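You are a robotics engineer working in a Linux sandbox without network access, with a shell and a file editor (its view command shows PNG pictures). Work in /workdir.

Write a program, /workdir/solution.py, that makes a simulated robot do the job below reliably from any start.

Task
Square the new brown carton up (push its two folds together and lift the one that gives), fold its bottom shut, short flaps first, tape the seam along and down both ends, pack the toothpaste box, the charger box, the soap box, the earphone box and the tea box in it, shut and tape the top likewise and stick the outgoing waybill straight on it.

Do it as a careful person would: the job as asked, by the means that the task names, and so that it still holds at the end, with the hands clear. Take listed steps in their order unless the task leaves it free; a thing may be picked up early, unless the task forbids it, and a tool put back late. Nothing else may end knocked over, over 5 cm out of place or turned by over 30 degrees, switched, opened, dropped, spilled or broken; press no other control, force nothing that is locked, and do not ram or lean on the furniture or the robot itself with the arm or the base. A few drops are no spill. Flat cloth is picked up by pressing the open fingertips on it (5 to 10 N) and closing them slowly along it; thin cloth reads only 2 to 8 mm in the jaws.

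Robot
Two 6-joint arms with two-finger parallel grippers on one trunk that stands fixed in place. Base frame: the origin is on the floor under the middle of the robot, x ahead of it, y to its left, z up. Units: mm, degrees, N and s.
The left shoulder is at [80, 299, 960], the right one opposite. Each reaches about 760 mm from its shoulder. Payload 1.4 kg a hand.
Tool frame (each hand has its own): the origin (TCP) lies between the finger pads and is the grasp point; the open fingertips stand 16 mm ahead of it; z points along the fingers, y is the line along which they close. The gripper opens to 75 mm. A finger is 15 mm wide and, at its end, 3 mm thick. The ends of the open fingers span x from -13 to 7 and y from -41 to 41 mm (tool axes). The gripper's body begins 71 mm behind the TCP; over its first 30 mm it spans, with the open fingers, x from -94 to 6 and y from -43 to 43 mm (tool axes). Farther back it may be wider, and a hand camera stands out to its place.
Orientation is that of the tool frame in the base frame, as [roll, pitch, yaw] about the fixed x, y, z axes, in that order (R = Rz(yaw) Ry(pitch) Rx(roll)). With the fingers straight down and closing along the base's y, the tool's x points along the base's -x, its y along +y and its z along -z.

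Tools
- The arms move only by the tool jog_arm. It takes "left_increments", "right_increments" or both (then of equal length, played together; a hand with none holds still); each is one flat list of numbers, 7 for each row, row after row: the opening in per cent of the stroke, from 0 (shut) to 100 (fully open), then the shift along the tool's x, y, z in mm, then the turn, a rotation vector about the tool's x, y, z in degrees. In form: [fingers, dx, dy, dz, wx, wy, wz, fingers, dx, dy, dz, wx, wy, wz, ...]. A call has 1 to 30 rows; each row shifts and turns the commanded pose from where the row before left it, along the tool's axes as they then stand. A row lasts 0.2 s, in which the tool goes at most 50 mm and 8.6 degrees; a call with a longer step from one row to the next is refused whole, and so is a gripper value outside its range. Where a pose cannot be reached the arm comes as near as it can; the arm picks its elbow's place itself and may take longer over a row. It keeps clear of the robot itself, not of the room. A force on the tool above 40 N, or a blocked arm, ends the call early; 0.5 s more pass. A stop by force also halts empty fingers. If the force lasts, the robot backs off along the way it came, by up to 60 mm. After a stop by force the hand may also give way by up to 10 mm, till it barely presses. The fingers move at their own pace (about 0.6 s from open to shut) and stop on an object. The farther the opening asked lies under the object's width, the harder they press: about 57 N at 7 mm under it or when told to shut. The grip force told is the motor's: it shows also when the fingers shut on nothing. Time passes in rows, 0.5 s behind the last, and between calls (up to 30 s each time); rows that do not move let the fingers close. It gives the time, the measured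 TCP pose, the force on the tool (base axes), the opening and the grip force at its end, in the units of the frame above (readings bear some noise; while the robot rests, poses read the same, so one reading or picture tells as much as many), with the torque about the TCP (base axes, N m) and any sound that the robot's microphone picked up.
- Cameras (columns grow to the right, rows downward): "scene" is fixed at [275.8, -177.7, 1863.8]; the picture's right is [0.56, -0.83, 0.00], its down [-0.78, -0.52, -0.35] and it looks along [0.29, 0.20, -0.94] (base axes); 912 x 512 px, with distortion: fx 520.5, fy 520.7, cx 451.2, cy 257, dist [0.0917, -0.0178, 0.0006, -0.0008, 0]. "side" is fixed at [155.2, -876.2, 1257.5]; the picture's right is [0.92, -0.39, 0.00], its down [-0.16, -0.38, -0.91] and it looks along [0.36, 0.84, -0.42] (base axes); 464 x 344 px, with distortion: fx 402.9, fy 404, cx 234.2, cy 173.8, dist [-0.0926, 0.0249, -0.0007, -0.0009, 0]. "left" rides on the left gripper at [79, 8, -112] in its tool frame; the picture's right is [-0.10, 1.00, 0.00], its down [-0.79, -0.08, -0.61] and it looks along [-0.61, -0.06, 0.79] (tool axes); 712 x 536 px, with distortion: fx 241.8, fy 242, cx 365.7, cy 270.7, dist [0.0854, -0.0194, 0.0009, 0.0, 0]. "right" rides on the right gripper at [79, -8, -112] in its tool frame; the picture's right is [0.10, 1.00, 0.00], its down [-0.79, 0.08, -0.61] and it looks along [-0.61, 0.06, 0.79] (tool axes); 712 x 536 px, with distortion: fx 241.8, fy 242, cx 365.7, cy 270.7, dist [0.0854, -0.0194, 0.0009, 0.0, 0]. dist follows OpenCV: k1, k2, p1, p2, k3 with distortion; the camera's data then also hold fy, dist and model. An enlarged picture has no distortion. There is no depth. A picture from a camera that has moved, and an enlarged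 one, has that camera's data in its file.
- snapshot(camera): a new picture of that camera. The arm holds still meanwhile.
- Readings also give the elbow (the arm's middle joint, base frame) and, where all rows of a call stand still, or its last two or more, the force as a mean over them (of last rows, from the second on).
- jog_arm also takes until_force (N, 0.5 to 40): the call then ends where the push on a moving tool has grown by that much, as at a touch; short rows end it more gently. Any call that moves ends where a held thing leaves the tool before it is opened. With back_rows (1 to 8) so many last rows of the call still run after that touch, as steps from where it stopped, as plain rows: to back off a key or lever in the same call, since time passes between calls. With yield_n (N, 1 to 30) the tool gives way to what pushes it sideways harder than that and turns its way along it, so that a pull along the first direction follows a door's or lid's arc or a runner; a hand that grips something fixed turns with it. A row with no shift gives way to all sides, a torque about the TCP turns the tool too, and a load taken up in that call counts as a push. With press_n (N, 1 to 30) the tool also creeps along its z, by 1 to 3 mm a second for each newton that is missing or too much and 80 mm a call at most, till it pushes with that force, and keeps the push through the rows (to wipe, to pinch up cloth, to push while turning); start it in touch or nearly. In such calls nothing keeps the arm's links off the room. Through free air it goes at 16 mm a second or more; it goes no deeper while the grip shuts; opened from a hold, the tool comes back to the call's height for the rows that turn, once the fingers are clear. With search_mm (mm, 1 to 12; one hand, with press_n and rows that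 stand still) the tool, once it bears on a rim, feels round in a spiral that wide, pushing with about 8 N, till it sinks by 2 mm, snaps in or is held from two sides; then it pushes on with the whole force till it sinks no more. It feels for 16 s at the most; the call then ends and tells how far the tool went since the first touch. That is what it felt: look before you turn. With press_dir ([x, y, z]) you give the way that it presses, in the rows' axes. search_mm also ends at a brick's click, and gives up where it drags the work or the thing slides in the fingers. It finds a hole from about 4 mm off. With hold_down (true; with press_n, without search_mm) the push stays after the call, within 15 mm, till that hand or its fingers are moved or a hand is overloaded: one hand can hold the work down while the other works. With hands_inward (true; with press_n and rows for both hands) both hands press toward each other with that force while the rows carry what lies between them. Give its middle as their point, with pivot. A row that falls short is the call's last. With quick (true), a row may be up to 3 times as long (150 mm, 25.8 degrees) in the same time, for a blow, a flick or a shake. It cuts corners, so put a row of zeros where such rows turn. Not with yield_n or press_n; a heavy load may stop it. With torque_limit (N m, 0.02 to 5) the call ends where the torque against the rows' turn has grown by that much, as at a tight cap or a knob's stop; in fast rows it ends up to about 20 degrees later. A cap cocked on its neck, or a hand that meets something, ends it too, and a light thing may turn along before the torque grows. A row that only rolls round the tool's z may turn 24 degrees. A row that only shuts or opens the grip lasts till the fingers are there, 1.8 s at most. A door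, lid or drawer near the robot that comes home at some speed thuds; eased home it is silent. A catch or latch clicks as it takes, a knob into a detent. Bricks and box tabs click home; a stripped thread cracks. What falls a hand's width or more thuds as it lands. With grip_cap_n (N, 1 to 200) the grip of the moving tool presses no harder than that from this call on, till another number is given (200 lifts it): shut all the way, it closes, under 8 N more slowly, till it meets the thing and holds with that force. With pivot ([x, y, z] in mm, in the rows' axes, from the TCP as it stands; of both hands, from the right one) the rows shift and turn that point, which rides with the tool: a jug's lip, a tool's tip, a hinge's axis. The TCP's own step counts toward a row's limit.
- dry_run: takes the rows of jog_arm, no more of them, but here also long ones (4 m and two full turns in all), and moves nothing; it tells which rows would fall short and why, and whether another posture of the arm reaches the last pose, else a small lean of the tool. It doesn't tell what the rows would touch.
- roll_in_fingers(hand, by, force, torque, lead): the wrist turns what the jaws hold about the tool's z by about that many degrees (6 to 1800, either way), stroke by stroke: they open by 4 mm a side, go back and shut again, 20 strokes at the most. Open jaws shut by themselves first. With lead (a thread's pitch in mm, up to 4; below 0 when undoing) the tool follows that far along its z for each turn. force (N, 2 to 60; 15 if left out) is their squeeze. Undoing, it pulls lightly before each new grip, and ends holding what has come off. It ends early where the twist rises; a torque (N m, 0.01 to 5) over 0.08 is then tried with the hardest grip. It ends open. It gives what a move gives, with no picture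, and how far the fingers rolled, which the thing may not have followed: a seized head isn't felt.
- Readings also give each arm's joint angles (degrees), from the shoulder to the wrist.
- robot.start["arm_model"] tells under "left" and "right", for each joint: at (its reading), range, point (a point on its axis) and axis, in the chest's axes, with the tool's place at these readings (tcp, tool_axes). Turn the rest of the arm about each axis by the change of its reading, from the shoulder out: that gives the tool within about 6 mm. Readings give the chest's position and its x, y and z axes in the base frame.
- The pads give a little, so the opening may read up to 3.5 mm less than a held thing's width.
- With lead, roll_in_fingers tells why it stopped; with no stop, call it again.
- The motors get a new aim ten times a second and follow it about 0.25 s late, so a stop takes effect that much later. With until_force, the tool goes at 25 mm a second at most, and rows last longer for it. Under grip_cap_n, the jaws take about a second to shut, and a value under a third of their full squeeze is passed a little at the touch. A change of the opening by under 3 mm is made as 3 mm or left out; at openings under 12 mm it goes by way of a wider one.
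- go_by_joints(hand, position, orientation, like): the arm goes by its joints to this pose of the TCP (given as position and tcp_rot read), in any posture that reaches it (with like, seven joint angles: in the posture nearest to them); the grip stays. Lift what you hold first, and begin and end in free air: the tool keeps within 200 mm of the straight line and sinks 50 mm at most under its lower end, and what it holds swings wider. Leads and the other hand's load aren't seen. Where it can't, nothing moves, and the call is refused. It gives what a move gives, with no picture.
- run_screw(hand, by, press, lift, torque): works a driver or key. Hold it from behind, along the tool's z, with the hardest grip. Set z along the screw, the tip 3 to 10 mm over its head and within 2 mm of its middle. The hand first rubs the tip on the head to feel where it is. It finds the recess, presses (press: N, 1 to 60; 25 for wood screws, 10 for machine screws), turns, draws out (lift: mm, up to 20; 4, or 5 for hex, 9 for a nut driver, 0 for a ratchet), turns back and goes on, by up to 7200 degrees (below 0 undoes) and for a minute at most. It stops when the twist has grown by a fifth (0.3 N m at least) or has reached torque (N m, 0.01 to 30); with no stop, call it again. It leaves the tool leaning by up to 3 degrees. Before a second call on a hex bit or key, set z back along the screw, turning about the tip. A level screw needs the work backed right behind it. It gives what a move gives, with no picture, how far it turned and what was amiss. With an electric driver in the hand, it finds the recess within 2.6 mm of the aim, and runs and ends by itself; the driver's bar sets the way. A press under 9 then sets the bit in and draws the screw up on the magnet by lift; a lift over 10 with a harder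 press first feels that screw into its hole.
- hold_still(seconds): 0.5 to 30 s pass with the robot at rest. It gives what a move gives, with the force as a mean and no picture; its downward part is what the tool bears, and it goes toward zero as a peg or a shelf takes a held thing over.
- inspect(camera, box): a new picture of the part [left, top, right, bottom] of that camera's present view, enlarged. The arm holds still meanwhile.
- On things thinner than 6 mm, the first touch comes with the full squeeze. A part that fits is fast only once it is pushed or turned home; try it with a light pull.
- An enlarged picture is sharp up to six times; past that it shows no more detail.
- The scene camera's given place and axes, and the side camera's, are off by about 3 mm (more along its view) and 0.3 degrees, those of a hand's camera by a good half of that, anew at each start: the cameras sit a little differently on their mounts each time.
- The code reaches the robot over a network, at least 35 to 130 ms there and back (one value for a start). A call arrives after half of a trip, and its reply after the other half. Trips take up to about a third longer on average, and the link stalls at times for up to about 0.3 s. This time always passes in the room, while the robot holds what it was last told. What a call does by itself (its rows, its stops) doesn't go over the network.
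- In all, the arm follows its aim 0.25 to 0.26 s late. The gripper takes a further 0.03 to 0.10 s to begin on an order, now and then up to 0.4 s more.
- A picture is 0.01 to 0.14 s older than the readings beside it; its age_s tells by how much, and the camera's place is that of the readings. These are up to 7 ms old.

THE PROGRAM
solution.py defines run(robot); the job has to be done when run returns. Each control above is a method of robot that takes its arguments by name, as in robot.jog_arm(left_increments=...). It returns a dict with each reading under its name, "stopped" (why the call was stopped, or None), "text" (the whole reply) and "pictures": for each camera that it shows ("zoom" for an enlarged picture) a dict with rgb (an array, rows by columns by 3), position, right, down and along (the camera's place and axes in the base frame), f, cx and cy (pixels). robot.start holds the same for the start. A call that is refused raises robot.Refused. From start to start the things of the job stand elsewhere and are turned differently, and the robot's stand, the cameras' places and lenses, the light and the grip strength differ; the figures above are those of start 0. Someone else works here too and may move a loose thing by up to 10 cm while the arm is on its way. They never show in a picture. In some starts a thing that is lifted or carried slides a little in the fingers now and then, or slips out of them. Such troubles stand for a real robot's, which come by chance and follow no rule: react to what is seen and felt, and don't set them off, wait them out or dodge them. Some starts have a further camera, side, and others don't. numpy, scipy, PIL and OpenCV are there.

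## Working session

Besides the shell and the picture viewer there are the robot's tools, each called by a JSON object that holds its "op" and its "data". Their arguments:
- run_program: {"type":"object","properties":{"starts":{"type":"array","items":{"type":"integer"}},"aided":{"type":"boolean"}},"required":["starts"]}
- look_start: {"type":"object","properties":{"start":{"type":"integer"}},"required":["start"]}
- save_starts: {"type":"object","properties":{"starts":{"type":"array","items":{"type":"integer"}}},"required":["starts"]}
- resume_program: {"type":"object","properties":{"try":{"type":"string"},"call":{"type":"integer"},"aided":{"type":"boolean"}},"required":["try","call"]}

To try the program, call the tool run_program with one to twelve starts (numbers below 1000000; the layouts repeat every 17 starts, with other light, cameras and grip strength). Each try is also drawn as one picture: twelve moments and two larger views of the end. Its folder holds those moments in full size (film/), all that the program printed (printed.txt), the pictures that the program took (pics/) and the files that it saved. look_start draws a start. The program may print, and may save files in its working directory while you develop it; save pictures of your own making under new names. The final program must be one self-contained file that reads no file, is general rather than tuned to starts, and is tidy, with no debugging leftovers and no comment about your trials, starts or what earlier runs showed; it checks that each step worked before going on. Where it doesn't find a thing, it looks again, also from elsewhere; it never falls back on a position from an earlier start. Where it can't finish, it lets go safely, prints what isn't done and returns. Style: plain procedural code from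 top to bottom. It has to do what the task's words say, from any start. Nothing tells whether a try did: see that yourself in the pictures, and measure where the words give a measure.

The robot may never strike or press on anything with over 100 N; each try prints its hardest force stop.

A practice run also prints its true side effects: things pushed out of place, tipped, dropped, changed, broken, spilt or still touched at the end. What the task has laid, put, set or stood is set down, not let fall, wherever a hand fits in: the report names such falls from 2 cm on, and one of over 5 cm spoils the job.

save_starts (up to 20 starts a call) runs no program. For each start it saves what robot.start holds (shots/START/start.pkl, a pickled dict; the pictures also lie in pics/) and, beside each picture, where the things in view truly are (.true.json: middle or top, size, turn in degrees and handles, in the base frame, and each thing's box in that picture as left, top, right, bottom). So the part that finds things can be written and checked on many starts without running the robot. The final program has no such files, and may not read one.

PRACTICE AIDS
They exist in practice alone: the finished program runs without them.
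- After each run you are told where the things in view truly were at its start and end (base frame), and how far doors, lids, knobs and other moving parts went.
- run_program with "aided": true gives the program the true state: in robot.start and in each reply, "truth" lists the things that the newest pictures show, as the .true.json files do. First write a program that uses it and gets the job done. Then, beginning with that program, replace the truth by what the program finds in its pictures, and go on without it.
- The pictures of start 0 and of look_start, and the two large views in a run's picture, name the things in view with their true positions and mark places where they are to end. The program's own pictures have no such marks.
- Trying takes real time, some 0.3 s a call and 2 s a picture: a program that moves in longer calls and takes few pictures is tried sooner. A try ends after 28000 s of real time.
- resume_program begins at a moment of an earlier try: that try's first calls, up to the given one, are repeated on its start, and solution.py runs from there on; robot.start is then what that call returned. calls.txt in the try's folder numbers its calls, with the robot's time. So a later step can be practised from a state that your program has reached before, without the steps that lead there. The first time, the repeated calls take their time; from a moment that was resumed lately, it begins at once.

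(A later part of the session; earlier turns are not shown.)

```bash
cd /workdir; cat src/a_base.py src/b_arm.py src/c_carton.py
```

```text
"""Squares up a carton, tapes its bottom, packs five boxes, tapes its top and labels it.

Units are mm, degrees and N. A pose is a 4 x 4 matrix in the base frame.
"""
import cv2
import numpy as np
from scipy.optimize import least_squares
from scipy.spatial.transform import Rotation

HANDS = ('left', 'right')
SIDE = {'left': 1.0, 'right': -1.0}
X, Y, Z = np.eye(3)
STATE = {}
ARM = {}


# ---------------------------------------------------------------- geometry

def rot(axis, degrees):
    a = np.asarray(axis, float) / np.linalg.norm(axis)
    k = np.array([[0, -a[2], a[1]], [a[2], 0, -a[0]], [-a[1], a[0], 0]])
    return np.eye(3) + sin(degrees) * k + (1 - cos(degrees)) * k @ k


def sin(degrees):
    return np.sin(np.radians(degrees))


def cos(degrees):
    return np.cos(np.radians(degrees))


def wrap(degrees, period=360):
    return (degrees + period / 2) % period - period / 2


def heading(vector):
    return np.degrees(np.arctan2(vector[1], vector[0]))


def unit(vector):
    return vector / (np.linalg.norm(vector, axis=-1, keepdims=True) + 1e-12)


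def pose(position, turn=np.eye(3)):
    T = np.eye(4)
    T[:3, :3], T[:3, 3] = turn, position
    return T


def shift(x=0.0, y=0.0, z=0.0):
    return pose([x, y, z])


def inv(T):
    return pose(-T[:3, :3].T @ T[:3, 3], T[:3, :3].T)


def xf(T, points):
    return np.asarray(points) @ T[:3, :3].T + T[:3, 3]


def to_vector(R):
    return np.degrees(Rotation.from_matrix(R).as_rotvec())


def from_vector(w):
    return Rotation.from_rotvec(np.radians(w)).as_matrix()


def axes(z, y):
    """The rotation with this z axis whose y axis lies as near to y as it can."""
    z = unit(np.asarray(z, float))
    y = unit(y - z * (y @ z))
    return np.array([np.cross(y, z), y, z]).T


def lean(towards=0.0, tilt=0.0, spin=0.0):
    """Fingers tilted from straight down towards a heading, then spun about their own axis."""
    return rot(Z, towards) @ rot(Y, -tilt) @ np.diag([-1.0, 1, -1]) @ rot(Z, spin)


def placed(point, turn, at):
    """The pose with this rotation that brings its own point `at` to `point`."""
    return pose(np.asarray(point, float) - turn @ at, turn)


def blend(A, B, t, at=np.zeros(3)):
    turn = A[:3, :3] @ from_vector(to_vector(A[:3, :3].T @ B[:3, :3]) * t)
    return placed(xf(A, at) * (1 - t) + xf(B, at) * t, turn, at)


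def rows_between(A, B, step, turn):
    angle = np.degrees(np.arccos(np.clip((np.sum(A[:3, :3] * B[:3, :3]) - 1) / 2, -1, 1)))
    return max(np.linalg.norm(B[:3, 3] - A[:3, 3]) / step, angle / turn)


def block(middle, yaw, size):
    """An obstacle: its middle, its axes and its half sizes."""
    return np.array(middle, float), rot(Z, yaw), np.array(size) / 2


def fail(why):
    raise RuntimeError(why)


# ---------------------------------------------------------------- the arms' model

LOW = np.array([-148.0, -88, 28, -88, 2, -118])
HIGH = np.array([173.0, 118, 170, 88, 178, 118])
UPRIGHT = np.array([0.0, 0, 90, 0, 90, 0])
STIFFNESS = np.radians([80.0, 80, 80, 10, 10, 10])      # N m per degree
FRICTION = np.array([0.22, 0.78, 0.62, 0.72, 0.5, 0.4])  # degrees by which a joint trails
TIP = np.array([-3.0, 0, 16])


def joint_lines(hand):
    s, y = SIDE[hand], 300 * SIDE[hand]
    points = np.array([[60, y, 960], [80, y, 960], [80, y, 1224], [325, y, 1284], [399, y, 1284], [434.3, y, 1284]])
    lines = np.array([[0, 0, -s], [0, 1, 0], [0, 1, 0], [0, 1, 0], [0, 0, s], [-s, 0, 0]])
    cross = np.array([np.cross(a, np.eye(3)).T for a in lines])
    return points, lines, cross, pose([565.3, y, 1240], rot(Y, 90))


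JOINTS = {hand: joint_lines(hand) for hand in HANDS}


def links(hand, q):
    """How each link has moved from the upright posture, and the tool's pose; q may be many."""
    points, _, cross, tool = JOINTS[hand]
    t = np.radians(np.asarray(q) - UPRIGHT)[..., None, None]
    M = np.zeros(t.shape[:-2] + (4, 4))
    M[..., :3, :3] = np.eye(3) + np.sin(t) * cross + (1 - np.cos(t)) * (cross @ cross)
    M[..., :3, 3] = points - (M[..., :3, :3] @ points[:, :, None])[..., 0]
    M[..., 3, 3] = 1
    for j in range(1, 6):
        M[..., j, :, :] = M[..., j - 1, :, :] @ M[..., j, :, :]
    return M, M[..., 5, :, :] @ tool


def levers(hand, q):
    """The tool's pose, and a point on each joint's axis and its direction."""
    points, lines = JOINTS[hand][:2]
    M, T = links(hand, q)
    return T, (M[:, :3, :3] @ points[:, :, None])[..., 0] + M[:, :3, 3], (M[:, :3, :3] @ lines[:, :, None])[..., 0]


def torques(hand, q, loads):
    """Joint torques with which points of the tool exert these forces."""
    T, points, lines = levers(hand, q)
    return sum((np.sum(lines * np.cross(xf(T, at) - points, force), 1) / 1000 for force, at in loads), np.zeros(6))


def tool_pose(hand, q, errors=None):
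    """Where the tool truly is at these joint readings, given the arm's calibrated errors."""
    errors = ARM[hand]['errors'] if errors is None else errors
    T, _, lines = levers(hand, q + errors[:6])
    return pose(T[:3, 3], from_vector(errors[6:9] @ lines[3:]) @ T[:3, :3])


def posture(hand, T):
    """The joint angles at which an ideal arm has its tool at T; T may be many. Out of reach, the elbow is straight."""
    side, R = SIDE[hand], T[..., :3, :3]
    x, y, z = np.moveaxis(T[..., :3, 3] + R @ [-44, 0, -166.3] - [60, 300 * side, 960], -1, 0)
    swing = np.arctan2(y, x)[..., None]
    ahead = np.cos(swing) * R[..., 0, :] + np.sin(swing) * R[..., 1, :]
    across = np.cos(swing) * R[..., 1, :] - np.sin(swing) * R[..., 0, :]
    pitch = wrap(np.degrees(np.arctan2(-R[..., 2, 2], ahead[..., 2])) - 45) + 45
    out, up = np.hypot(x, y) - 20 - 74 * cos(pitch), z + 74 * sin(pitch)
    bend = np.degrees(np.arccos(np.clip((out ** 2 + up ** 2 - 264 ** 2 - 252.24 ** 2) / (2 * 264 * 252.24), -1, 1)))
    shoulder = np.degrees(np.arctan2(out, up) - np.arctan2(252.24 * sin(bend), 264 + 252.24 * cos(bend)))
    return np.stack([-side * np.degrees(swing[..., 0]), shoulder, bend + 13.76, pitch - shoulder - bend + 76.24,
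                     90 + side * np.degrees(np.arcsin(np.clip(across[..., 2], -1, 1))),
                     -side * np.degrees(np.arctan2(across[..., 0], across[..., 1]))], -1)


def solve(hand, T):
    """The joint readings that truly bring the tool to T."""
    ideal = T
    for _ in range(3):
        q = posture(hand, ideal) - ARM[hand]['errors'][:6]
        ideal = pose(T[:3, 3], links(hand, q + ARM[hand]['errors'][:6])[1][:3, :3] @ tool_pose(hand, q)[:3, :3].T @ T[:3, :3])
    return q


def margin(q):
    """How far the joints stay from their limits; q may be many."""
    return np.minimum(q - LOW, HIGH - q).min(-1)


def eased(hand, T):
    """The pose T, with the fingers leaned away from the shoulder about their tips as far as the wrist needs; T may be many."""
    poses, angles = np.reshape(T, (-1, 4, 4)), np.arange(0, 25, 3)
    tips = poses[:, :3] @ np.r_[TIP, 1]
    pivots = unit(np.cross(tips - JOINTS[hand][0][0], Z))
    tries = np.array([poses] * len(angles))
    tries[..., :3, :3] = [from_vector(pivots * angle) @ poses[:, :3, :3] for angle in angles]
    tries[..., :3, 3] = tips - tries[..., :3, :3] @ TIP
    best = np.argmax(np.minimum(margin(posture(hand, tries)), 14) - angles[:, None] / 20, 0)
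    return tries[best, np.arange(len(poses))].reshape(np.shape(T))


def lifted(hand, by, T=None):
    """The pose so far above T, or else above the hand's present aim."""
    return eased(hand, shift(z=by) @ (ARM[hand]['aim'] if T is None else T))


# ---------------------------------------------------------------- keeping clear

def hand_balls(gap):
    """Balls (x, y, z, radius in the tool frame) that fill the fingers, the gripper, its camera and the wrist."""
    balls = [(x, y, z, 22) for x in (-74, -44, -14) for y in (-24, 24) for z in (-92, -116)]
    balls += [(79, 0, -118, 22), (50, 0, -122, 12), (20, 0, -126, 12), (-44, 0, -140, 38), (-44, 0, -170, 42)]
    for z in (12, 0, -14, -28, -44, -60):
        r = max(4, 1.5 + 0.13 * (16 - z))
        for x in np.arange(7 - r, r - 13 - 0.9 * (12 - z), -1.7 * r):
            balls += [(x, side * (gap / 2 + r - 2), z, r) for side in (-1, 1)]
    return np.array(balls, float)


def arm_balls(hand, q, gap, held=None):
    """For each posture the balls' middles, then their radii, and the leeway that the fingertips get."""
    M, T = links(hand, np.atleast_2d(q))
    tool = hand_balls(gap) if held is None else np.r_[hand_balls(gap), held]
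    points = JOINTS[hand][0]
    parts = [(T, tool[:, :3]), (M[:, 2], np.linspace(points[2], points[3], 6)), (M[:, 1], np.linspace(points[1], points[2], 5)[2:4])]
    middles = np.concatenate([p @ F[:, :3, :3].transpose(0, 2, 1) + F[:, None, :3, 3] for F, p in parts], 1)
    leeway = np.zeros(middles.shape[1])
    leeway[:len(hand_balls(gap))] = np.clip(34 - 0.45 * (16 - hand_balls(gap)[:, 2]), 0, None)
    return middles.astype('f4'), np.r_[tool[:, 3], np.full(8, 42.0)], leeway


def as_obstacle(hand, q, gap, held=None):
    middles, radii, _ = arm_balls(hand, q, gap, held)
    keep = (radii > 11) | (np.arange(len(radii)) % 5 == 0)
    return middles[:, keep].reshape(-1, 3), np.tile(np.maximum(radii[keep], 10), len(middles))


def clearance(hand, q, blocks, gap, held=None, other=None, working=False):
    """For each posture, how far the arm and what it holds stay from the blocks and the other arm."""
    middles, radii, leeway = arm_balls(hand, q, gap, held)
    far = np.full(middles.shape[:2], 1e3, 'f4')
    for middle, turn, half in blocks:
        x, y, z = np.abs((middles - np.float32(middle)) @ np.float32(turn)).transpose(2, 0, 1) - np.float32(half)[:, None, None]
        outside = np.sqrt(np.maximum(x, 0) ** 2 + np.maximum(y, 0) ** 2 + np.maximum(z, 0) ** 2)
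        far = np.minimum(far, outside + np.minimum(np.maximum(np.maximum(x, y), z), 0))
    if other is not None:
        squares = (middles ** 2).sum(2)[..., None] - 2 * middles @ other[0].T + (other[0] ** 2).sum(1)
        far = np.minimum(far, (np.sqrt(np.maximum(squares, 0)) - other[1]).min(2) - 15)
    return (far - radii + leeway * working).min(1)


def rate(hand, ways, blocks, gap, held=None, other=None):
    """For each way, a row of tool poses, the least of its joints' margin and its clearance."""
    q = posture(hand, np.array(ways))
    score = margin(q).min(1)
    for k in range(q.shape[1]):
        good = score > 0
        if good.any():
            score[good] = np.minimum(score[good], clearance(hand, q[good, k], blocks, gap, held, other, True))
    return score


def other_hand(hand):
    return HANDS[hand == 'left']


def other_arm(hand):
    other = other_hand(hand)
    return as_obstacle(other, joints(other), finger_gap(other), ARM[other]['held'])


def route(hand, start, end, blocks, gap, room=28):
    """Postures from start to end between which the joints can move evenly without touching anything."""
    other, held = other_arm(hand), ARM[hand]['held']
    weights = np.array([7, 7, 6, 4, 3, 1.5])

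    def far(q):
        return clearance(hand, q, blocks, gap, held, other)

    def length(step):
        return np.linalg.norm(step * weights, axis=-1)

    def free(a, b):
        q = np.linspace(a, b, int(length(b - a) / 15) + 2)
        need = np.minimum(ends[0] + 0.08 * length(q - start), ends[1] + 0.08 * length(q - end)) - 3
        return (far(q) >= np.minimum(room, need)).all()

    ends = far(np.array([start, end]))
    if free(start, end):
        return [start, end]
    chance = np.random.default_rng(1)
    t = chance.random((600, 1))
    vias = start * (1 - t) + end * t + chance.normal(size=(600, 6)) * chance.uniform(4, 35, (600, 1))
    vias = np.clip(vias, LOW + 5, HIGH - 5)
    vias = vias[far(vias) > room]
    outward, inward = [], []
    for via in vias[np.argsort(length(vias - start) + length(vias - end))][:200]:
        out, home = free(start, via), free(via, end)
        if out and home:
            return [start, via, end]
        outward += [via] * bool(out)
        inward += [via] * bool(home)
    for a in outward[:14]:
        for b in inward[:14]:
            if free(a, b):
                return [start, a, b, end]
    return route(hand, start, end, blocks, gap, room / 2) if room > 10 else fail(f'no clear way for the {hand} arm')


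# ---------------------------------------------------------------- moving

def note(reply):
    if 'left_position' in reply:
        STATE['reply'] = reply
    STATE['heard'] += [line for line in reply.get('text', '').split('\n') if line.startswith('heard')]
    return reply


def reading(hand):
    reply = STATE['reply']
    return pose(reply[hand + '_position'], Rotation.from_euler('xyz', reply[hand + '_tcp_rot'], degrees=True).as_matrix())


def joints(hand):
    return posture(hand, reading(hand))


def where(hand):
    return tool_pose(hand, joints(hand))


def finger_gap(hand):
    return STATE['reply'][hand + '_finger_gap']


def take_stock(hand):
    """Makes the place where the arm stands its aim, as the robot does after a stop."""
    ARM[hand].update(sent=reading(hand), q=joints(hand), aim=where(hand), force=np.zeros(3), way=np.zeros(6), trim=np.zeros(6))


def begin(robot):
    STATE.update({'robot': robot, 'heard': [], 'whole': {}, 'table colour': {}, 'scene error': np.zeros(6)})
    note(robot.start if 'left_position' in robot.start else robot.hold_still(seconds=0.5))
    for hand in HANDS:
        ARM[hand] = dict(errors=np.zeros(12), opening=100.0, point=TIP, weight=[], held=None)
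        take_stock(hand)


def command(hand, q, force=np.zeros(3)):
    """The pose to ask of the soft arm so that it reaches q and exerts this force there."""
    arm = ARM[hand]
    arm['way'] = np.clip(arm['way'] + (q - arm['q']) / 0.15, -1, 1)
    arm['q'], arm['force'] = q, force
    give = torques(hand, q, arm['weight'] + [(force, arm['point'])]) / STIFFNESS
    return links(hand, np.clip(q + give + FRICTION * arm['way'] + arm['trim'], LOW + 0.5, HIGH - 0.5))[1]


def send(tracks, openings=None, **options):
    """Plays rows of commanded poses, for one hand or both. Tells whether they all ran."""
    last = {hand: ARM[hand]['sent'] for hand in tracks}
    rows = []
    for k in range(len(next(iter(tracks.values())))):
        parts = int(max(rows_between(last[hand], tracks[hand][k], 49, 8.4) for hand in tracks)) + 1
        rows += [{hand: blend(last[hand], tracks[hand][k], (i + 1) / parts) for hand in tracks} for i in range(parts)]
        last = rows[-1]
    for hand, opening in (openings or {}).items():
        ARM[hand]['opening'] = float(opening)
    for first in range(0, len(rows), 30):
        increments = {hand + '_increments': [] for hand in tracks}
        for row in rows[first:first + 30]:
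            for hand, T in row.items():
                step = inv(ARM[hand]['sent']) @ T
                increments[hand + '_increments'] += [ARM[hand]['opening'], *step[:3, 3].tolist(), *to_vector(step[:3, :3]).tolist()]
                ARM[hand]['sent'] = T
        reply = note(STATE['robot'].jog_arm(**increments, **options))
        if reply['stopped'] or 'out of reach' in reply['text']:
            print('cut short:', reply['stopped'] or [line for line in reply['text'].split('\n') if 'out of reach' in line])
            for hand in tracks:
                take_stock(hand)
            return False
    return True


def follow(step=25, turn=6, openings=None, **ways):
    """Moves the hands together in straight lines through their stations: poses, or (pose, force to exert)."""
    ways = {hand: way if isinstance(way, list) else [way] for hand, way in ways.items()}
    tracks = {hand: [] for hand in ways}
    for k in range(max(map(len, ways.values()))):
        goals = {hand: way[min(k, len(way) - 1)] for hand, way in ways.items()}
        goals = {hand: goal if isinstance(goal, tuple) else (goal, np.zeros(3)) for hand, goal in goals.items()}
        rows = int(max(max(rows_between(ARM[hand]['aim'], T, step, turn), np.linalg.norm(force - ARM[hand]['force']) * 4 / step)
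                       for hand, (T, force) in goals.items())) + 1
        for hand, (T, force) in goals.items():
            arm = ARM[hand]
            before = arm['force']
            for t in np.arange(1, rows + 1) / rows:
                q = solve(hand, blend(arm['aim'], T, t, arm['point']))
                if margin(q) < -4:
                    for moved in ways:
                        take_stock(moved)
                    fail(f'the {hand} arm cannot reach {T[:3, 3].round()}')
                tracks[hand].append(command(hand, q, before * (1 - t) + np.asarray(force) * t))
            arm['aim'] = T
    return send(tracks, openings)


def travel(hand, T, blocks, opening=None):
    """Takes the hand to T through free air, by a way that keeps clear of the blocks and the other arm."""
    arm = ARM[hand]
    end = solve(hand, T)
    if margin(end) < -1:
        fail(f'the {hand} arm cannot reach {T[:3, 3].round()}')
    way = route(hand, arm['q'], end, blocks, max(finger_gap(hand), 0.75 * (opening or 0)))
    pace = (38, 6.5) if arm['held'] is None else (28, 5)
    track = []
    arm['trim'] = arm['trim'] * bool(arm['weight'])
    for a, b in zip(way, way[1:]):
        poses = links(hand, np.linspace(a, b, 21))[1]
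        rows = int(20 * max(rows_between(A, B, *pace) for A, B in zip(poses, poses[1:]))) + 1
        track += [command(hand, q) for q in np.linspace(a, b, rows + 1)[1:]]
    arm['aim'] = T
    return send({hand: track}, None if opening is None else {hand: opening})


def fingers(rows=3, **openings):
    return send({hand: [ARM[hand]['sent']] * rows for hand in openings}, openings)


def off_aim(hand):
    """How far the hand's working point stands from where it should."""
    arm = ARM[hand]
    return xf(where(hand), arm['point']) - xf(arm['aim'], arm['point'])


def trim(hand, against=None, gain=1.0):
    """Learns from the readings how far the arm stays off its aim, except along what it presses against."""
    arm = ARM[hand]
    free = arm['aim'] if against is None else pose(against * (off_aim(hand) @ against)) @ arm['aim']
    error = solve(hand, free) - joints(hand)
    arm['trim'] = np.clip(arm['trim'] + gain * error, -7, 7)
    return error


def settle(*hands, within=1.5):
    """Corrects the hands, in free air, until they stand where they should."""
    for _ in range(3):
        off = [hand for hand in hands if np.linalg.norm(off_aim(hand)) > within]
        if not off:
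            return
        for hand in off:
            error = trim(hand)
            ARM[hand]['way'] = np.where(np.abs(error) > 0.12, np.sign(error), ARM[hand]['way'])
        send({hand: [command(hand, ARM[hand]['q'], ARM[hand]['force'])] for hand in off})


def wait(seconds):
    note(STATE['robot'].hold_still(seconds=seconds))




# ---------------------------------------------------------------- the carton's model
# Its frame lies in its middle: x along the long walls, z towards the end that is being worked on.
# Walls and flaps are numbered short +x, short -x, long +y, long -y; flaps 4 to 7 are at the other end.

TABLE = 750.0
LENGTH, WIDTH, BOARD, FLAP = 220.0, 150.0, 3.5, 75.5
HALF_HEIGHT = (47.0, 47.0, 50.5, 50.5)
HALF_SPAN = (WIDTH / 2, WIDTH / 2, LENGTH / 2, LENGTH / 2)
LID = 54.0


def carton(T, corner=90.0, flaps=np.zeros(8)):
    return dict(pose=T, corner=corner, flaps=np.array(flaps, float))


def with_folds(box, flaps, fold):
    folds = box['flaps'].copy()
    folds[list(flaps)] = fold
    return {**box, 'flaps': folds}


def wall_frame(k, corner=90.0):
    """In the middle of a wall's inner face: x along the wall, y outward."""
    half_turn = pose(np.zeros(3), rot(Z, 180 * (k % 2)))
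    if k < 2:
        return half_turn @ pose(LENGTH / 2 * X, rot(Z, corner - 180))
    return half_turn @ pose(rot(Z, corner) @ X * WIDTH / 2)


def flap_frame(k, fold, corner=90.0):
    """In the middle of a flap's crease, on its inner face: x along the crease, y outward, z to its edge."""
    end = pose(np.zeros(3), rot(Y, 180 * (k // 4)))
    return wall_frame(k % 4, corner) @ end @ pose(HALF_HEIGHT[k % 4] * Z, rot(X, fold))


def panels(box):
    """The four walls and eight flaps, as blocks."""
    found = []
    for k in range(4):
        T = box['pose'] @ wall_frame(k, box['corner'])
        found.append((xf(T, Y * BOARD / 2), T[:3, :3], np.array([HALF_SPAN[k], BOARD / 2, HALF_HEIGHT[k]])))
    for k in range(8):
        T = box['pose'] @ flap_frame(k, box['flaps'][k], box['corner'])
        found.append((xf(T, [0, BOARD / 2, FLAP / 2]), T[:3, :3], np.array([HALF_SPAN[k % 4] - 2.5, BOARD / 2, FLAP / 2])))
    return found


CUBE = np.array([[i, j, k] for i in (-1, 1) for j in (-1, 1) for k in (-1, 1)], float)


def corners(blocks):
    return np.array([middle + (CUBE * half) @ turn.T for middle, turn, half in blocks])


def set_down(box, spot, turn, lift=0.0):
    """The carton turned thus, with its middle over the spot and its lowest point `lift` over the table."""
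    lowest = corners(panels({**box, 'pose': pose(np.zeros(3), turn)}))[..., 2].min()
    return {**box, 'pose': pose([spot[0], spot[1], TABLE + lift - lowest], turn)}


def on_face(frame, turn, at, fingers_apart=0.0):
    """The tool pose with this rotation whose fingertips rest on a panel's outer face, at its point (x, z)."""
    tips = np.array([[x, y * (fingers_apart / 2 + 3), 0] for x in (-7.5, 7.5) for y in (-1, 1)]) @ turn.T
    return placed(xf(frame, [at[0], BOARD - (tips @ frame[:3, 1]).min(), at[1]]), turn, TIP)
```

```bash
cd /workdir; cat src/c_room.py src/g_open.py
```

```text
# ---------------------------------------------------------------- the room

# A thing's parts: where they lie in its frame, their length, width and top, and their colour beside the table's.
SHAPES = {
    'toothpaste box': [dict(at=(0, 0), size=(145, 40, 34), colour=(-0.42, 0.06, -0.1))],
    'charger box': [dict(at=(0, 0), size=(75, 52, 34), colour=(0.14, 0.08, 0.25))],
    'soap box': [dict(at=(0, 0), size=(80, 52, 30), colour=(0.56, 0.24, -0.25))],
    'earphone box': [dict(at=(0, 0), size=(72, 50, 28), colour=(0.14, 0.09, -0.95))],
    'tea box': [dict(at=(0, 0), size=(68, 50, 40), colour=(-0.25, -0.28, -0.25))],
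    'gun': [dict(at=(0, 0), size=(130, 22, 43), colour=(-0.22, 0.46, -0.4)),
            dict(at=(124.5, 27.4), size=(108, 108, 52), colour=(0.58, -0.5, -0.25), round=True),
            dict(at=(124.5, 27.4), size=(76, 76, 54), colour=(-0.2, 0.45, -0.35), round=True)],
    'feeder': [dict(at=(0, 0), size=(105, 118, 75), colour=(0.1, 0.17, -0.95)),
               dict(at=(-36, 0), size=(94, 60, 75), colour=(0.14, 0.08, 0.2))],
}
GUN_HEAD = dict(at=(160, -18), size=(168, 60, 52))
BOXES = [name for name in SHAPES if name.endswith('box')]
WEIGHTS = {'gun': (3.3, (115, 10, 23)), **{name: (0.7, (0, 0, 17)) for name in BOXES}}
THINGS = {}
PARKED = {hand: pose([200, 300 * SIDE[hand], 1010], lean()) for hand in HANDS}
ROOM = [block([21, 0, 798], 0, [300, 900, 100]), block([6, 0, 813], 0, [300, 900, 100]), block([-50, 0, 1300], 0, [70, 70, 900]),
        block([60, 300, 920], 0, [100, 100, 160]), block([60, -300, 920], 0, [100, 100, 160]),
        block([700, 0, TABLE - 50], 0, [1100, 3000, 100])]
ANYTHING = block([700, 0, TABLE], 0, [1100, 3000, 156])


def bulk(name, T):
    """The blocks that a thing fills when it lies at T."""
    parts = SHAPES[name][:2] + [GUN_HEAD] * (name == 'gun')
    return [(xf(T, [*part['at'], part['size'][2] / 2]), T[:3, :3], np.array(part['size']) / 2) for part in parts]


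def surroundings(*but):
    """Everything that an arm has to keep clear of, but for the things named."""
    blocks = ROOM + STATE['walls'] + [part for name, T in THINGS.items() if name not in but for part in bulk(name, T)]
    return blocks if 'carton' in but else blocks + panels(STATE['carton'])


def apart(blocks, others):
    """How far upright blocks stay from other ones, seen from above; below zero where they overlap."""
    gaps = [1e3]
    for middle, turn, half in blocks:
        for other_middle, other_turn, other_half in others:
            ways = np.r_[turn.T[:2], other_turn.T[:2]]
            gaps.append((np.abs(ways @ (middle - other_middle)) - np.abs(ways @ turn) @ half - np.abs(ways @ other_turn) @ other_half).max())
    return min(gaps)


def room_for(blocks):
    return apart(blocks, [part for name, T in THINGS.items() for part in bulk(name, T)])


def choose(what, options, scores):
    best = int(np.argmax(scores))
    print(what, round(scores[best]), options[best] if np.ndim(options[best]) < 2 else (options[best][:3, 3].round(), round(heading(options[best][:3, 0]))))
    if scores[best] < -2:
        fail(f'no room to {what}')
    return options[best]


def park(hand, opening=None):
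    travel(hand, PARKED[hand], surroundings(), opening)


def bring(poses, opening):
    """Takes both hands to their poses, first the one whose place is the freer."""
    first, second = sorted(poses, key=lambda hand: -clearance(hand, solve(hand, poses[hand]), [], 40, None, other_arm(hand))[0])
    if clearance(first, solve(first, poses[first]), [], 40, None, other_arm(first))[0] < 15:
        park(second)
    for hand in (first, second):
        travel(hand, poses[hand], surroundings(), opening[hand] if isinstance(opening, dict) else opening)
    settle(*poses)


# ---------------------------------------------------------------- handling the carton

def left_fold():
    """On the table under the lying carton's left fold: y points along the long walls, away from the carton."""
    box = STATE['carton']
    return pose(box['pose'][:3, 3] * [1, 1, 0] + TABLE * Z, rot(Z, seam_heading(box) - 90)) @ shift(0, (LENGTH + WIDTH * cos(box['corner'])) / 2)


def at_left_fold(F, pitch, aside, slide, up, roll=35):
    return F @ placed([aside, -slide, up], rot(Y, -pitch) @ rot(X, -roll) @ lean(), TIP - 3 * Y)


def slide_flat_carton():
    """Slides the flat carton under two fingertips to where both arms are strong, square to the robot."""
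    box = STATE['carton']
    now = np.r_[box['pose'][:2, 3], seam_heading(box)]
    best = np.array([max(375, STATE['front'] + 90), 20, 90])
    sites = [np.array([x, y, seam]) for x in best[0] + np.arange(-45, 61, 15) for y in now[1] + np.arange(-30, 31, 10) for seam in (83, 90, 97)]

    def sheet(site):
        return [block([*site[:2], TABLE], site[2], [374, 252, 10])]

    site = choose('lay the carton', sites, [50 + min(20, room_for(sheet(site))) + min(0, room_for(sheet((site + now) / 2)))
                                            - np.abs(site - best) @ [0.3, 0.1, 1] for site in sites])
    if np.abs(site - now) @ [1, 1, 3] < 25:
        return
    frames = [pose([*at[:2], TABLE + 9], rot(Z, at[2] - 90)) for at in np.linspace(now, site, 3)]
    options = [(pitch, ahead) for pitch in (0, 10, 20, 30) for ahead in (-30, 0, 30)]

    def pressing(hand, pitch, ahead):
        return [placed(xf(F, [ahead, 115 * SIDE[hand], 0]), lean(0, pitch), TIP) for F in frames]

    ways = {hand: pressing(hand, *choose('press on the carton', options, rate(hand, [pressing(hand, *o) for o in options], surroundings('carton'), 0)))
            for hand in HANDS}
    bring({hand: shift(z=25) @ ways[hand][0] for hand in HANDS}, 0)
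    if carton_moved():
        return slide_flat_carton()
    pull = {hand: 2 * unit(ways[hand][-1][:3, 3] - ways[hand][0][:3, 3]) for hand in HANDS}
    follow(10, **{hand: [way[0], (way[0], -6 * Z)] + [(T, pull[hand] - 6 * Z) for T in way[1:]] + [way[-1], shift(z=45) @ way[-1]]
                  for hand, way in ways.items()})
    STATE['carton'] = flat_carton(*site)
    find_carton(corner=0.1)
    report('slid')


def push_folds_together(force, roll):
    """Squeezes the flat carton between the shut fingers and lifts it until it gives. Tells whether it did."""
    F = left_fold()
    along, free = F[:3, 1], surroundings('carton')

    def right_at(pitch, aside, slide, angle, up=0):
        place = [aside, -slide - LENGTH - 3 - WIDTH * cos(angle), 140 * sin(angle) + up]
        return F @ placed(place, rot(Y, -pitch) @ rot(X, 3 + angle / 6) @ lean(), TIP + 3 * Y)

    options = [(pitch, aside) for pitch in (0, 8, 16, 24, 32) for aside in (0, -15, 15)]
    cost = np.array([pitch / 4 + abs(aside) / 5 for pitch, aside in options])
    low = choose('reach the left fold', options, np.minimum(15, rate(
        'left', [[at_left_fold(F, *o, slide, 0) for slide in (-10, 60)] for o in options], free, 0) + 12) - cost + 12)
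    high = choose('reach the right fold', options, np.minimum(15, rate(
        'right', [[right_at(*o, 8, 0), right_at(*o, 60, 100)] for o in options], free, 0) + 6) - cost + 12)

    def left(slide, up, push=None, down=0):
        T = at_left_fold(F, *low, slide, up, roll)
        return T if push is None else (T, -push * along - down * Z)

    def right(slide, angle, up, push=None, down=0):
        T = right_at(*high, slide, angle, up)
        return T if push is None else (T, push * along - down * Z)

    def width():
        return (xf(where('left'), TIP) - xf(where('right'), TIP)) @ along

    bring({'left': left(-10, 22), 'right': right(8, 0, 22)}, 0)
    if carton_moved():
        return False
    follow(6, left=[left(-8, 0), left(-8, 3, 0, 4), left(0, 3, 6, 4)], right=[right(7, 0, -4), right(7, 0, 0, 0, 3), right(0, 0, 0, 6, 4)])
    follow(10, left=left(0, 3, force, 4), right=right(0, 0, 0, min(force, 17), 0.6 * force))
    flat = width()
    follow(6, left=left(0, 28, force), right=right(0, 0, 0, min(force, 17), 0.6 * force))
    report('left up')
    follow(8, left=[left(0, 28, force), left(0, 8, 15)], right=[right(0, 6, 6, min(force, 18)), right(0, 22, 4, 15)])
    report('right up %.0f' % (flat - width()))
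    gave = flat - width() > 8
    if gave:
        stations = [(32, 10), (45, 7), (62, 6), (80, 5), (95, 5)]
        follow(10, left=[left(0, 4, push, 1) for _, push in stations], right=[right(0, angle, 0, push) for angle, push in stations])
        follow(12, left=[left(0, 16, 5), left(60, 16, 5)], right=[right(0, 95, 0, 5), right(60, 95, 0, 5)])
        report('open')
        follow(12, left=[left(60, 16, 2), left(55, 16), left(40, 20), left(20, 45)],
               right=[right(60, 75, 0, 2), right(60, 55, 0), right(60, 30, 0), right(85, 30, 45)])
        STATE['carton'] = set_down({**STATE['carton'], 'corner': 45}, xf(F, [0, -60 - (LENGTH + WIDTH * cos(45)) / 2, 0]), STATE['carton']['pose'][:3, :3])
    else:
        follow(10, left=[left(0, 3, 4, 2), left(-10, 15)], right=[right(0, 0, 0, 4, 2), right(10, 0, 15)])
    return gave


def bend_past_square():
    """Takes the raised fold between the open fingers and bends the walls well past square, since they spring back."""
    F, box = left_fold(), STATE['carton']
    along, free, corner = F[:3, 1], surroundings('carton'), box['corner']

    def right_at(pitch, angle, up=0, back=0):
        place = [0, -back - LENGTH - 3 - WIDTH * cos(angle), 138 * sin(angle) - 1 + up]
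        return F @ placed(place, rot(Y, -pitch) @ rot(X, 24) @ lean(), TIP - 20 * Y)

    pitches = [0, 8, 16, 24, 32]
    low = choose('reach the left fold', pitches, rate('left', [[at_left_fold(F, p, 0, -12, 0)] for p in pitches], free, 0) + 10)
    high = choose('reach the right fold', pitches, rate('right', [[right_at(p, a) for a in (corner, 90, 135)] for p in pitches], free, 40))
    bring({'left': at_left_fold(F, low, 0, -14, 22), 'right': right_at(high, corner, 30, 10)}, {'left': 0, 'right': 53})
    follow(10, left=at_left_fold(F, low, 0, -10, 0), right=right_at(high, corner, 0, 8))
    angles = np.linspace(corner, 100, 4)
    follow(10, left=[(at_left_fold(F, low, 0, 0, 2), -4 * along - 3 * Z)],
           right=[(right_at(high, angle), 3 * along - np.clip(angle - 55, 0, 42) / 6 * Z) for angle in angles])
    report('square')
    follow(20, left=[at_left_fold(F, low, 0, -20, 8), at_left_fold(F, low, 0, -70, 70)])
    STATE['carton'] = set_down({**box, 'corner': 125}, xf(F, [0, -70, 0]), box['pose'][:3, :3])
    park('left')
    follow(10, right=[(right_at(high, angle), -3 * Z) for angle in (110, 120, 130, 138)])
    report('over')
    wait(10)
    follow(10, right=[right_at(high, angle, 5) for angle in (125, 110, 95, 80)] + [right_at(high, 80, 50)])
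    STATE['carton'] = set_down({**box, 'corner': 85}, xf(F, [0, -116, 0]), box['pose'][:3, :3])
    park('right')


def square_up():
    slide_flat_carton()
    for force, roll in ((21, 38), (23, 35), (23, 41), (26, 38), (26, 32), (28, 40), (28, 35)):
        if push_folds_together(force, roll):
            find_carton(corner=30)
            report('rests')
            if STATE['carton']['corner'] > 20:
                break
    else:
        fail('the carton does not open')
    bend_past_square()
    find_carton(corner=15)
    report('squared')


def work_site():
    """Where the carton is folded and taped, and its heading: there the arms need not cross while the gun goes round it."""
    return np.array([max(405, STATE['front'] + 95), -50, 141])


def moved(box, site, share, roll, lift):
    """The carton when it has gone this share of the way to a site, rolled about its length and lifted."""
    now = np.r_[box['pose'][:2, 3], seam_heading(box)]
    x, y, seam = now + (site - now) * share
    return set_down(box, (x, y), rot(Z, seam) @ rot(X, roll) @ rot(Z, -now[2]) @ box['pose'][:3, :3], lift)


def stand_up():
    """Pinches the upper flap of the lying carton and stands it up at the work site, with that end on top."""
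    box, site = STATE['carton'], work_site()
    way = [moved(box, site, *step) for step in ((0, 0, 0), (0, 12, 6), (0.2, 25, 22), (0.5, 45, 26))]
    standing = moved(box, site, 1, 90, 0)
    edge = pose(xf(standing['pose'], [0, WIDTH / 2, 0]) * [1, 1, 0] + TABLE * Z, rot(Z, site[2]))
    way += [{**box, 'pose': edge @ pose(lift * Z, rot(X, -tilt)) @ inv(edge) @ standing['pose']} for tilt, lift in ((18, 20), (18, 0), (10, 0), (3, 0))]
    bends = (-16, -6, 0, 0, 0, 0, 7, 14)

    def pinching(slant, flip, aside):
        grip = pose([aside, BOARD / 2, 52], rot(Y, slant) @ axes(-Z, flip * Y))
        poses = [b['pose'] @ flap_frame(3, bend, b['corner']) @ grip for b, bend in zip(way, bends)]
        poses[0][:3, 3] = (box['pose'] @ flap_frame(3, box['flaps'][3], box['corner']) @ grip)[:3, 3]
        return [poses[0] @ shift(z=-60)] + poses + [pose(poses[-1][:3, 3] + 62 * Z, rot(edge[:3, 0], -12) @ poses[-1][:3, :3])]

    options = [(slant, flip, aside) for slant in range(-15, 61, 15) for flip in (1, -1) for aside in (-75, -50, -25, 0)]
    scores = rate('right', [pinching(*o) for o in options], surroundings('carton'), 37)
    poses = pinching(*choose('pinch the flap', options, np.minimum(scores, 20) + [o[2] / 15 for o in options]))
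    travel('right', poses[0], surroundings(), 50)
    settle('right')
    if carton_moved():
        return stand_up()
    follow(15, right=poses[1])
    fingers(5, right=0)
    report('pinched %.1f' % finger_gap('right'))
    follow(12, 4, right=poses[2:6])
    report('up')
    settle('right', within=4)
    follow(8, 3, right=poses[6:9])
    report('down')
    fingers(4, right=25)
    follow(15, openings={'right': 70}, right=poses[9])
    STATE['carton'] = standing
    park('right')
    find_carton(corner=4)
    report('stands')


def carry(spot, seam, roll=0, corner=None):
    """Takes the carton between both hands by its short walls, and sets it down turned and rolled about its length."""
    box = STATE['carton']
    T, start = box['pose'], seam_heading(box)
    tilt = rot(Z, -start) @ T[:3, :3]
    corner = corner or box['corner']

    def at(t, lift):
        bent = {**box, 'corner': box['corner'] * (1 - t) + corner * t}
        return set_down(bent, T[:2, 3] * (1 - t) + np.array(spot) * t, rot(Z, start + (seam - start) * t) @ rot(X, roll * t) @ tilt, lift)

    lift = 35 if roll else 18
    way = [box] + [at(t, lift) for t in np.linspace(0, 1, 7 if roll else 3)] + [at(1, -3)]
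    walls, grips = {}, {}
    options = [(slant, turn, flip) for slant in (20, 30, 40, 50) for turn in range(0, 360, 15) for flip in (1, -1)]

    def grip(slant, turn, flip):
        towards = rot(Y, turn) @ X
        return on_face(np.eye(4), axes(towards * sin(slant) - Y * cos(slant), flip * np.cross(Y, towards)), (0, 0), 55)

    for k, hand in enumerate(HANDS):
        walls[hand] = np.array([b['pose'] @ wall_frame(k, b['corner']) for b in way])
        ways = np.array([walls[hand] @ grip(*option) for option in options])
        scores = np.minimum(rate(hand, ways, surroundings('carton'), 55), rate(hand, ways[:, :1], panels(box), 55))
        grips[hand] = grip(*choose('take the carton by its ends', options, scores))

    def off(k, gap):
        return {hand: walls[hand][k] @ shift(0, gap) @ grips[hand] for hand in HANDS}

    def pressed(ks, force):
        return {hand: [(walls[hand][k] @ grips[hand], -force * walls[hand][k][:3, 1]) for k in ks] for hand in HANDS}

    bring(off(0, 22), 73)
    report('near')
    follow(6, **off(0, -2))
    report('touch')
    follow(8, **pressed([0], 10))
    report('squeezed')
    for k in range(1, len(way) - 1):
        follow(12, 4, **pressed([k], 10))
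        report('carried')
    follow(6, **pressed([-1], 10))
    report('down')
    follow(8, **off(-1, 25))
    STATE['carton'] = at(1, 0)
    for hand in HANDS:
        park(hand)
    find_carton(corner=5)
    report('stands')
```

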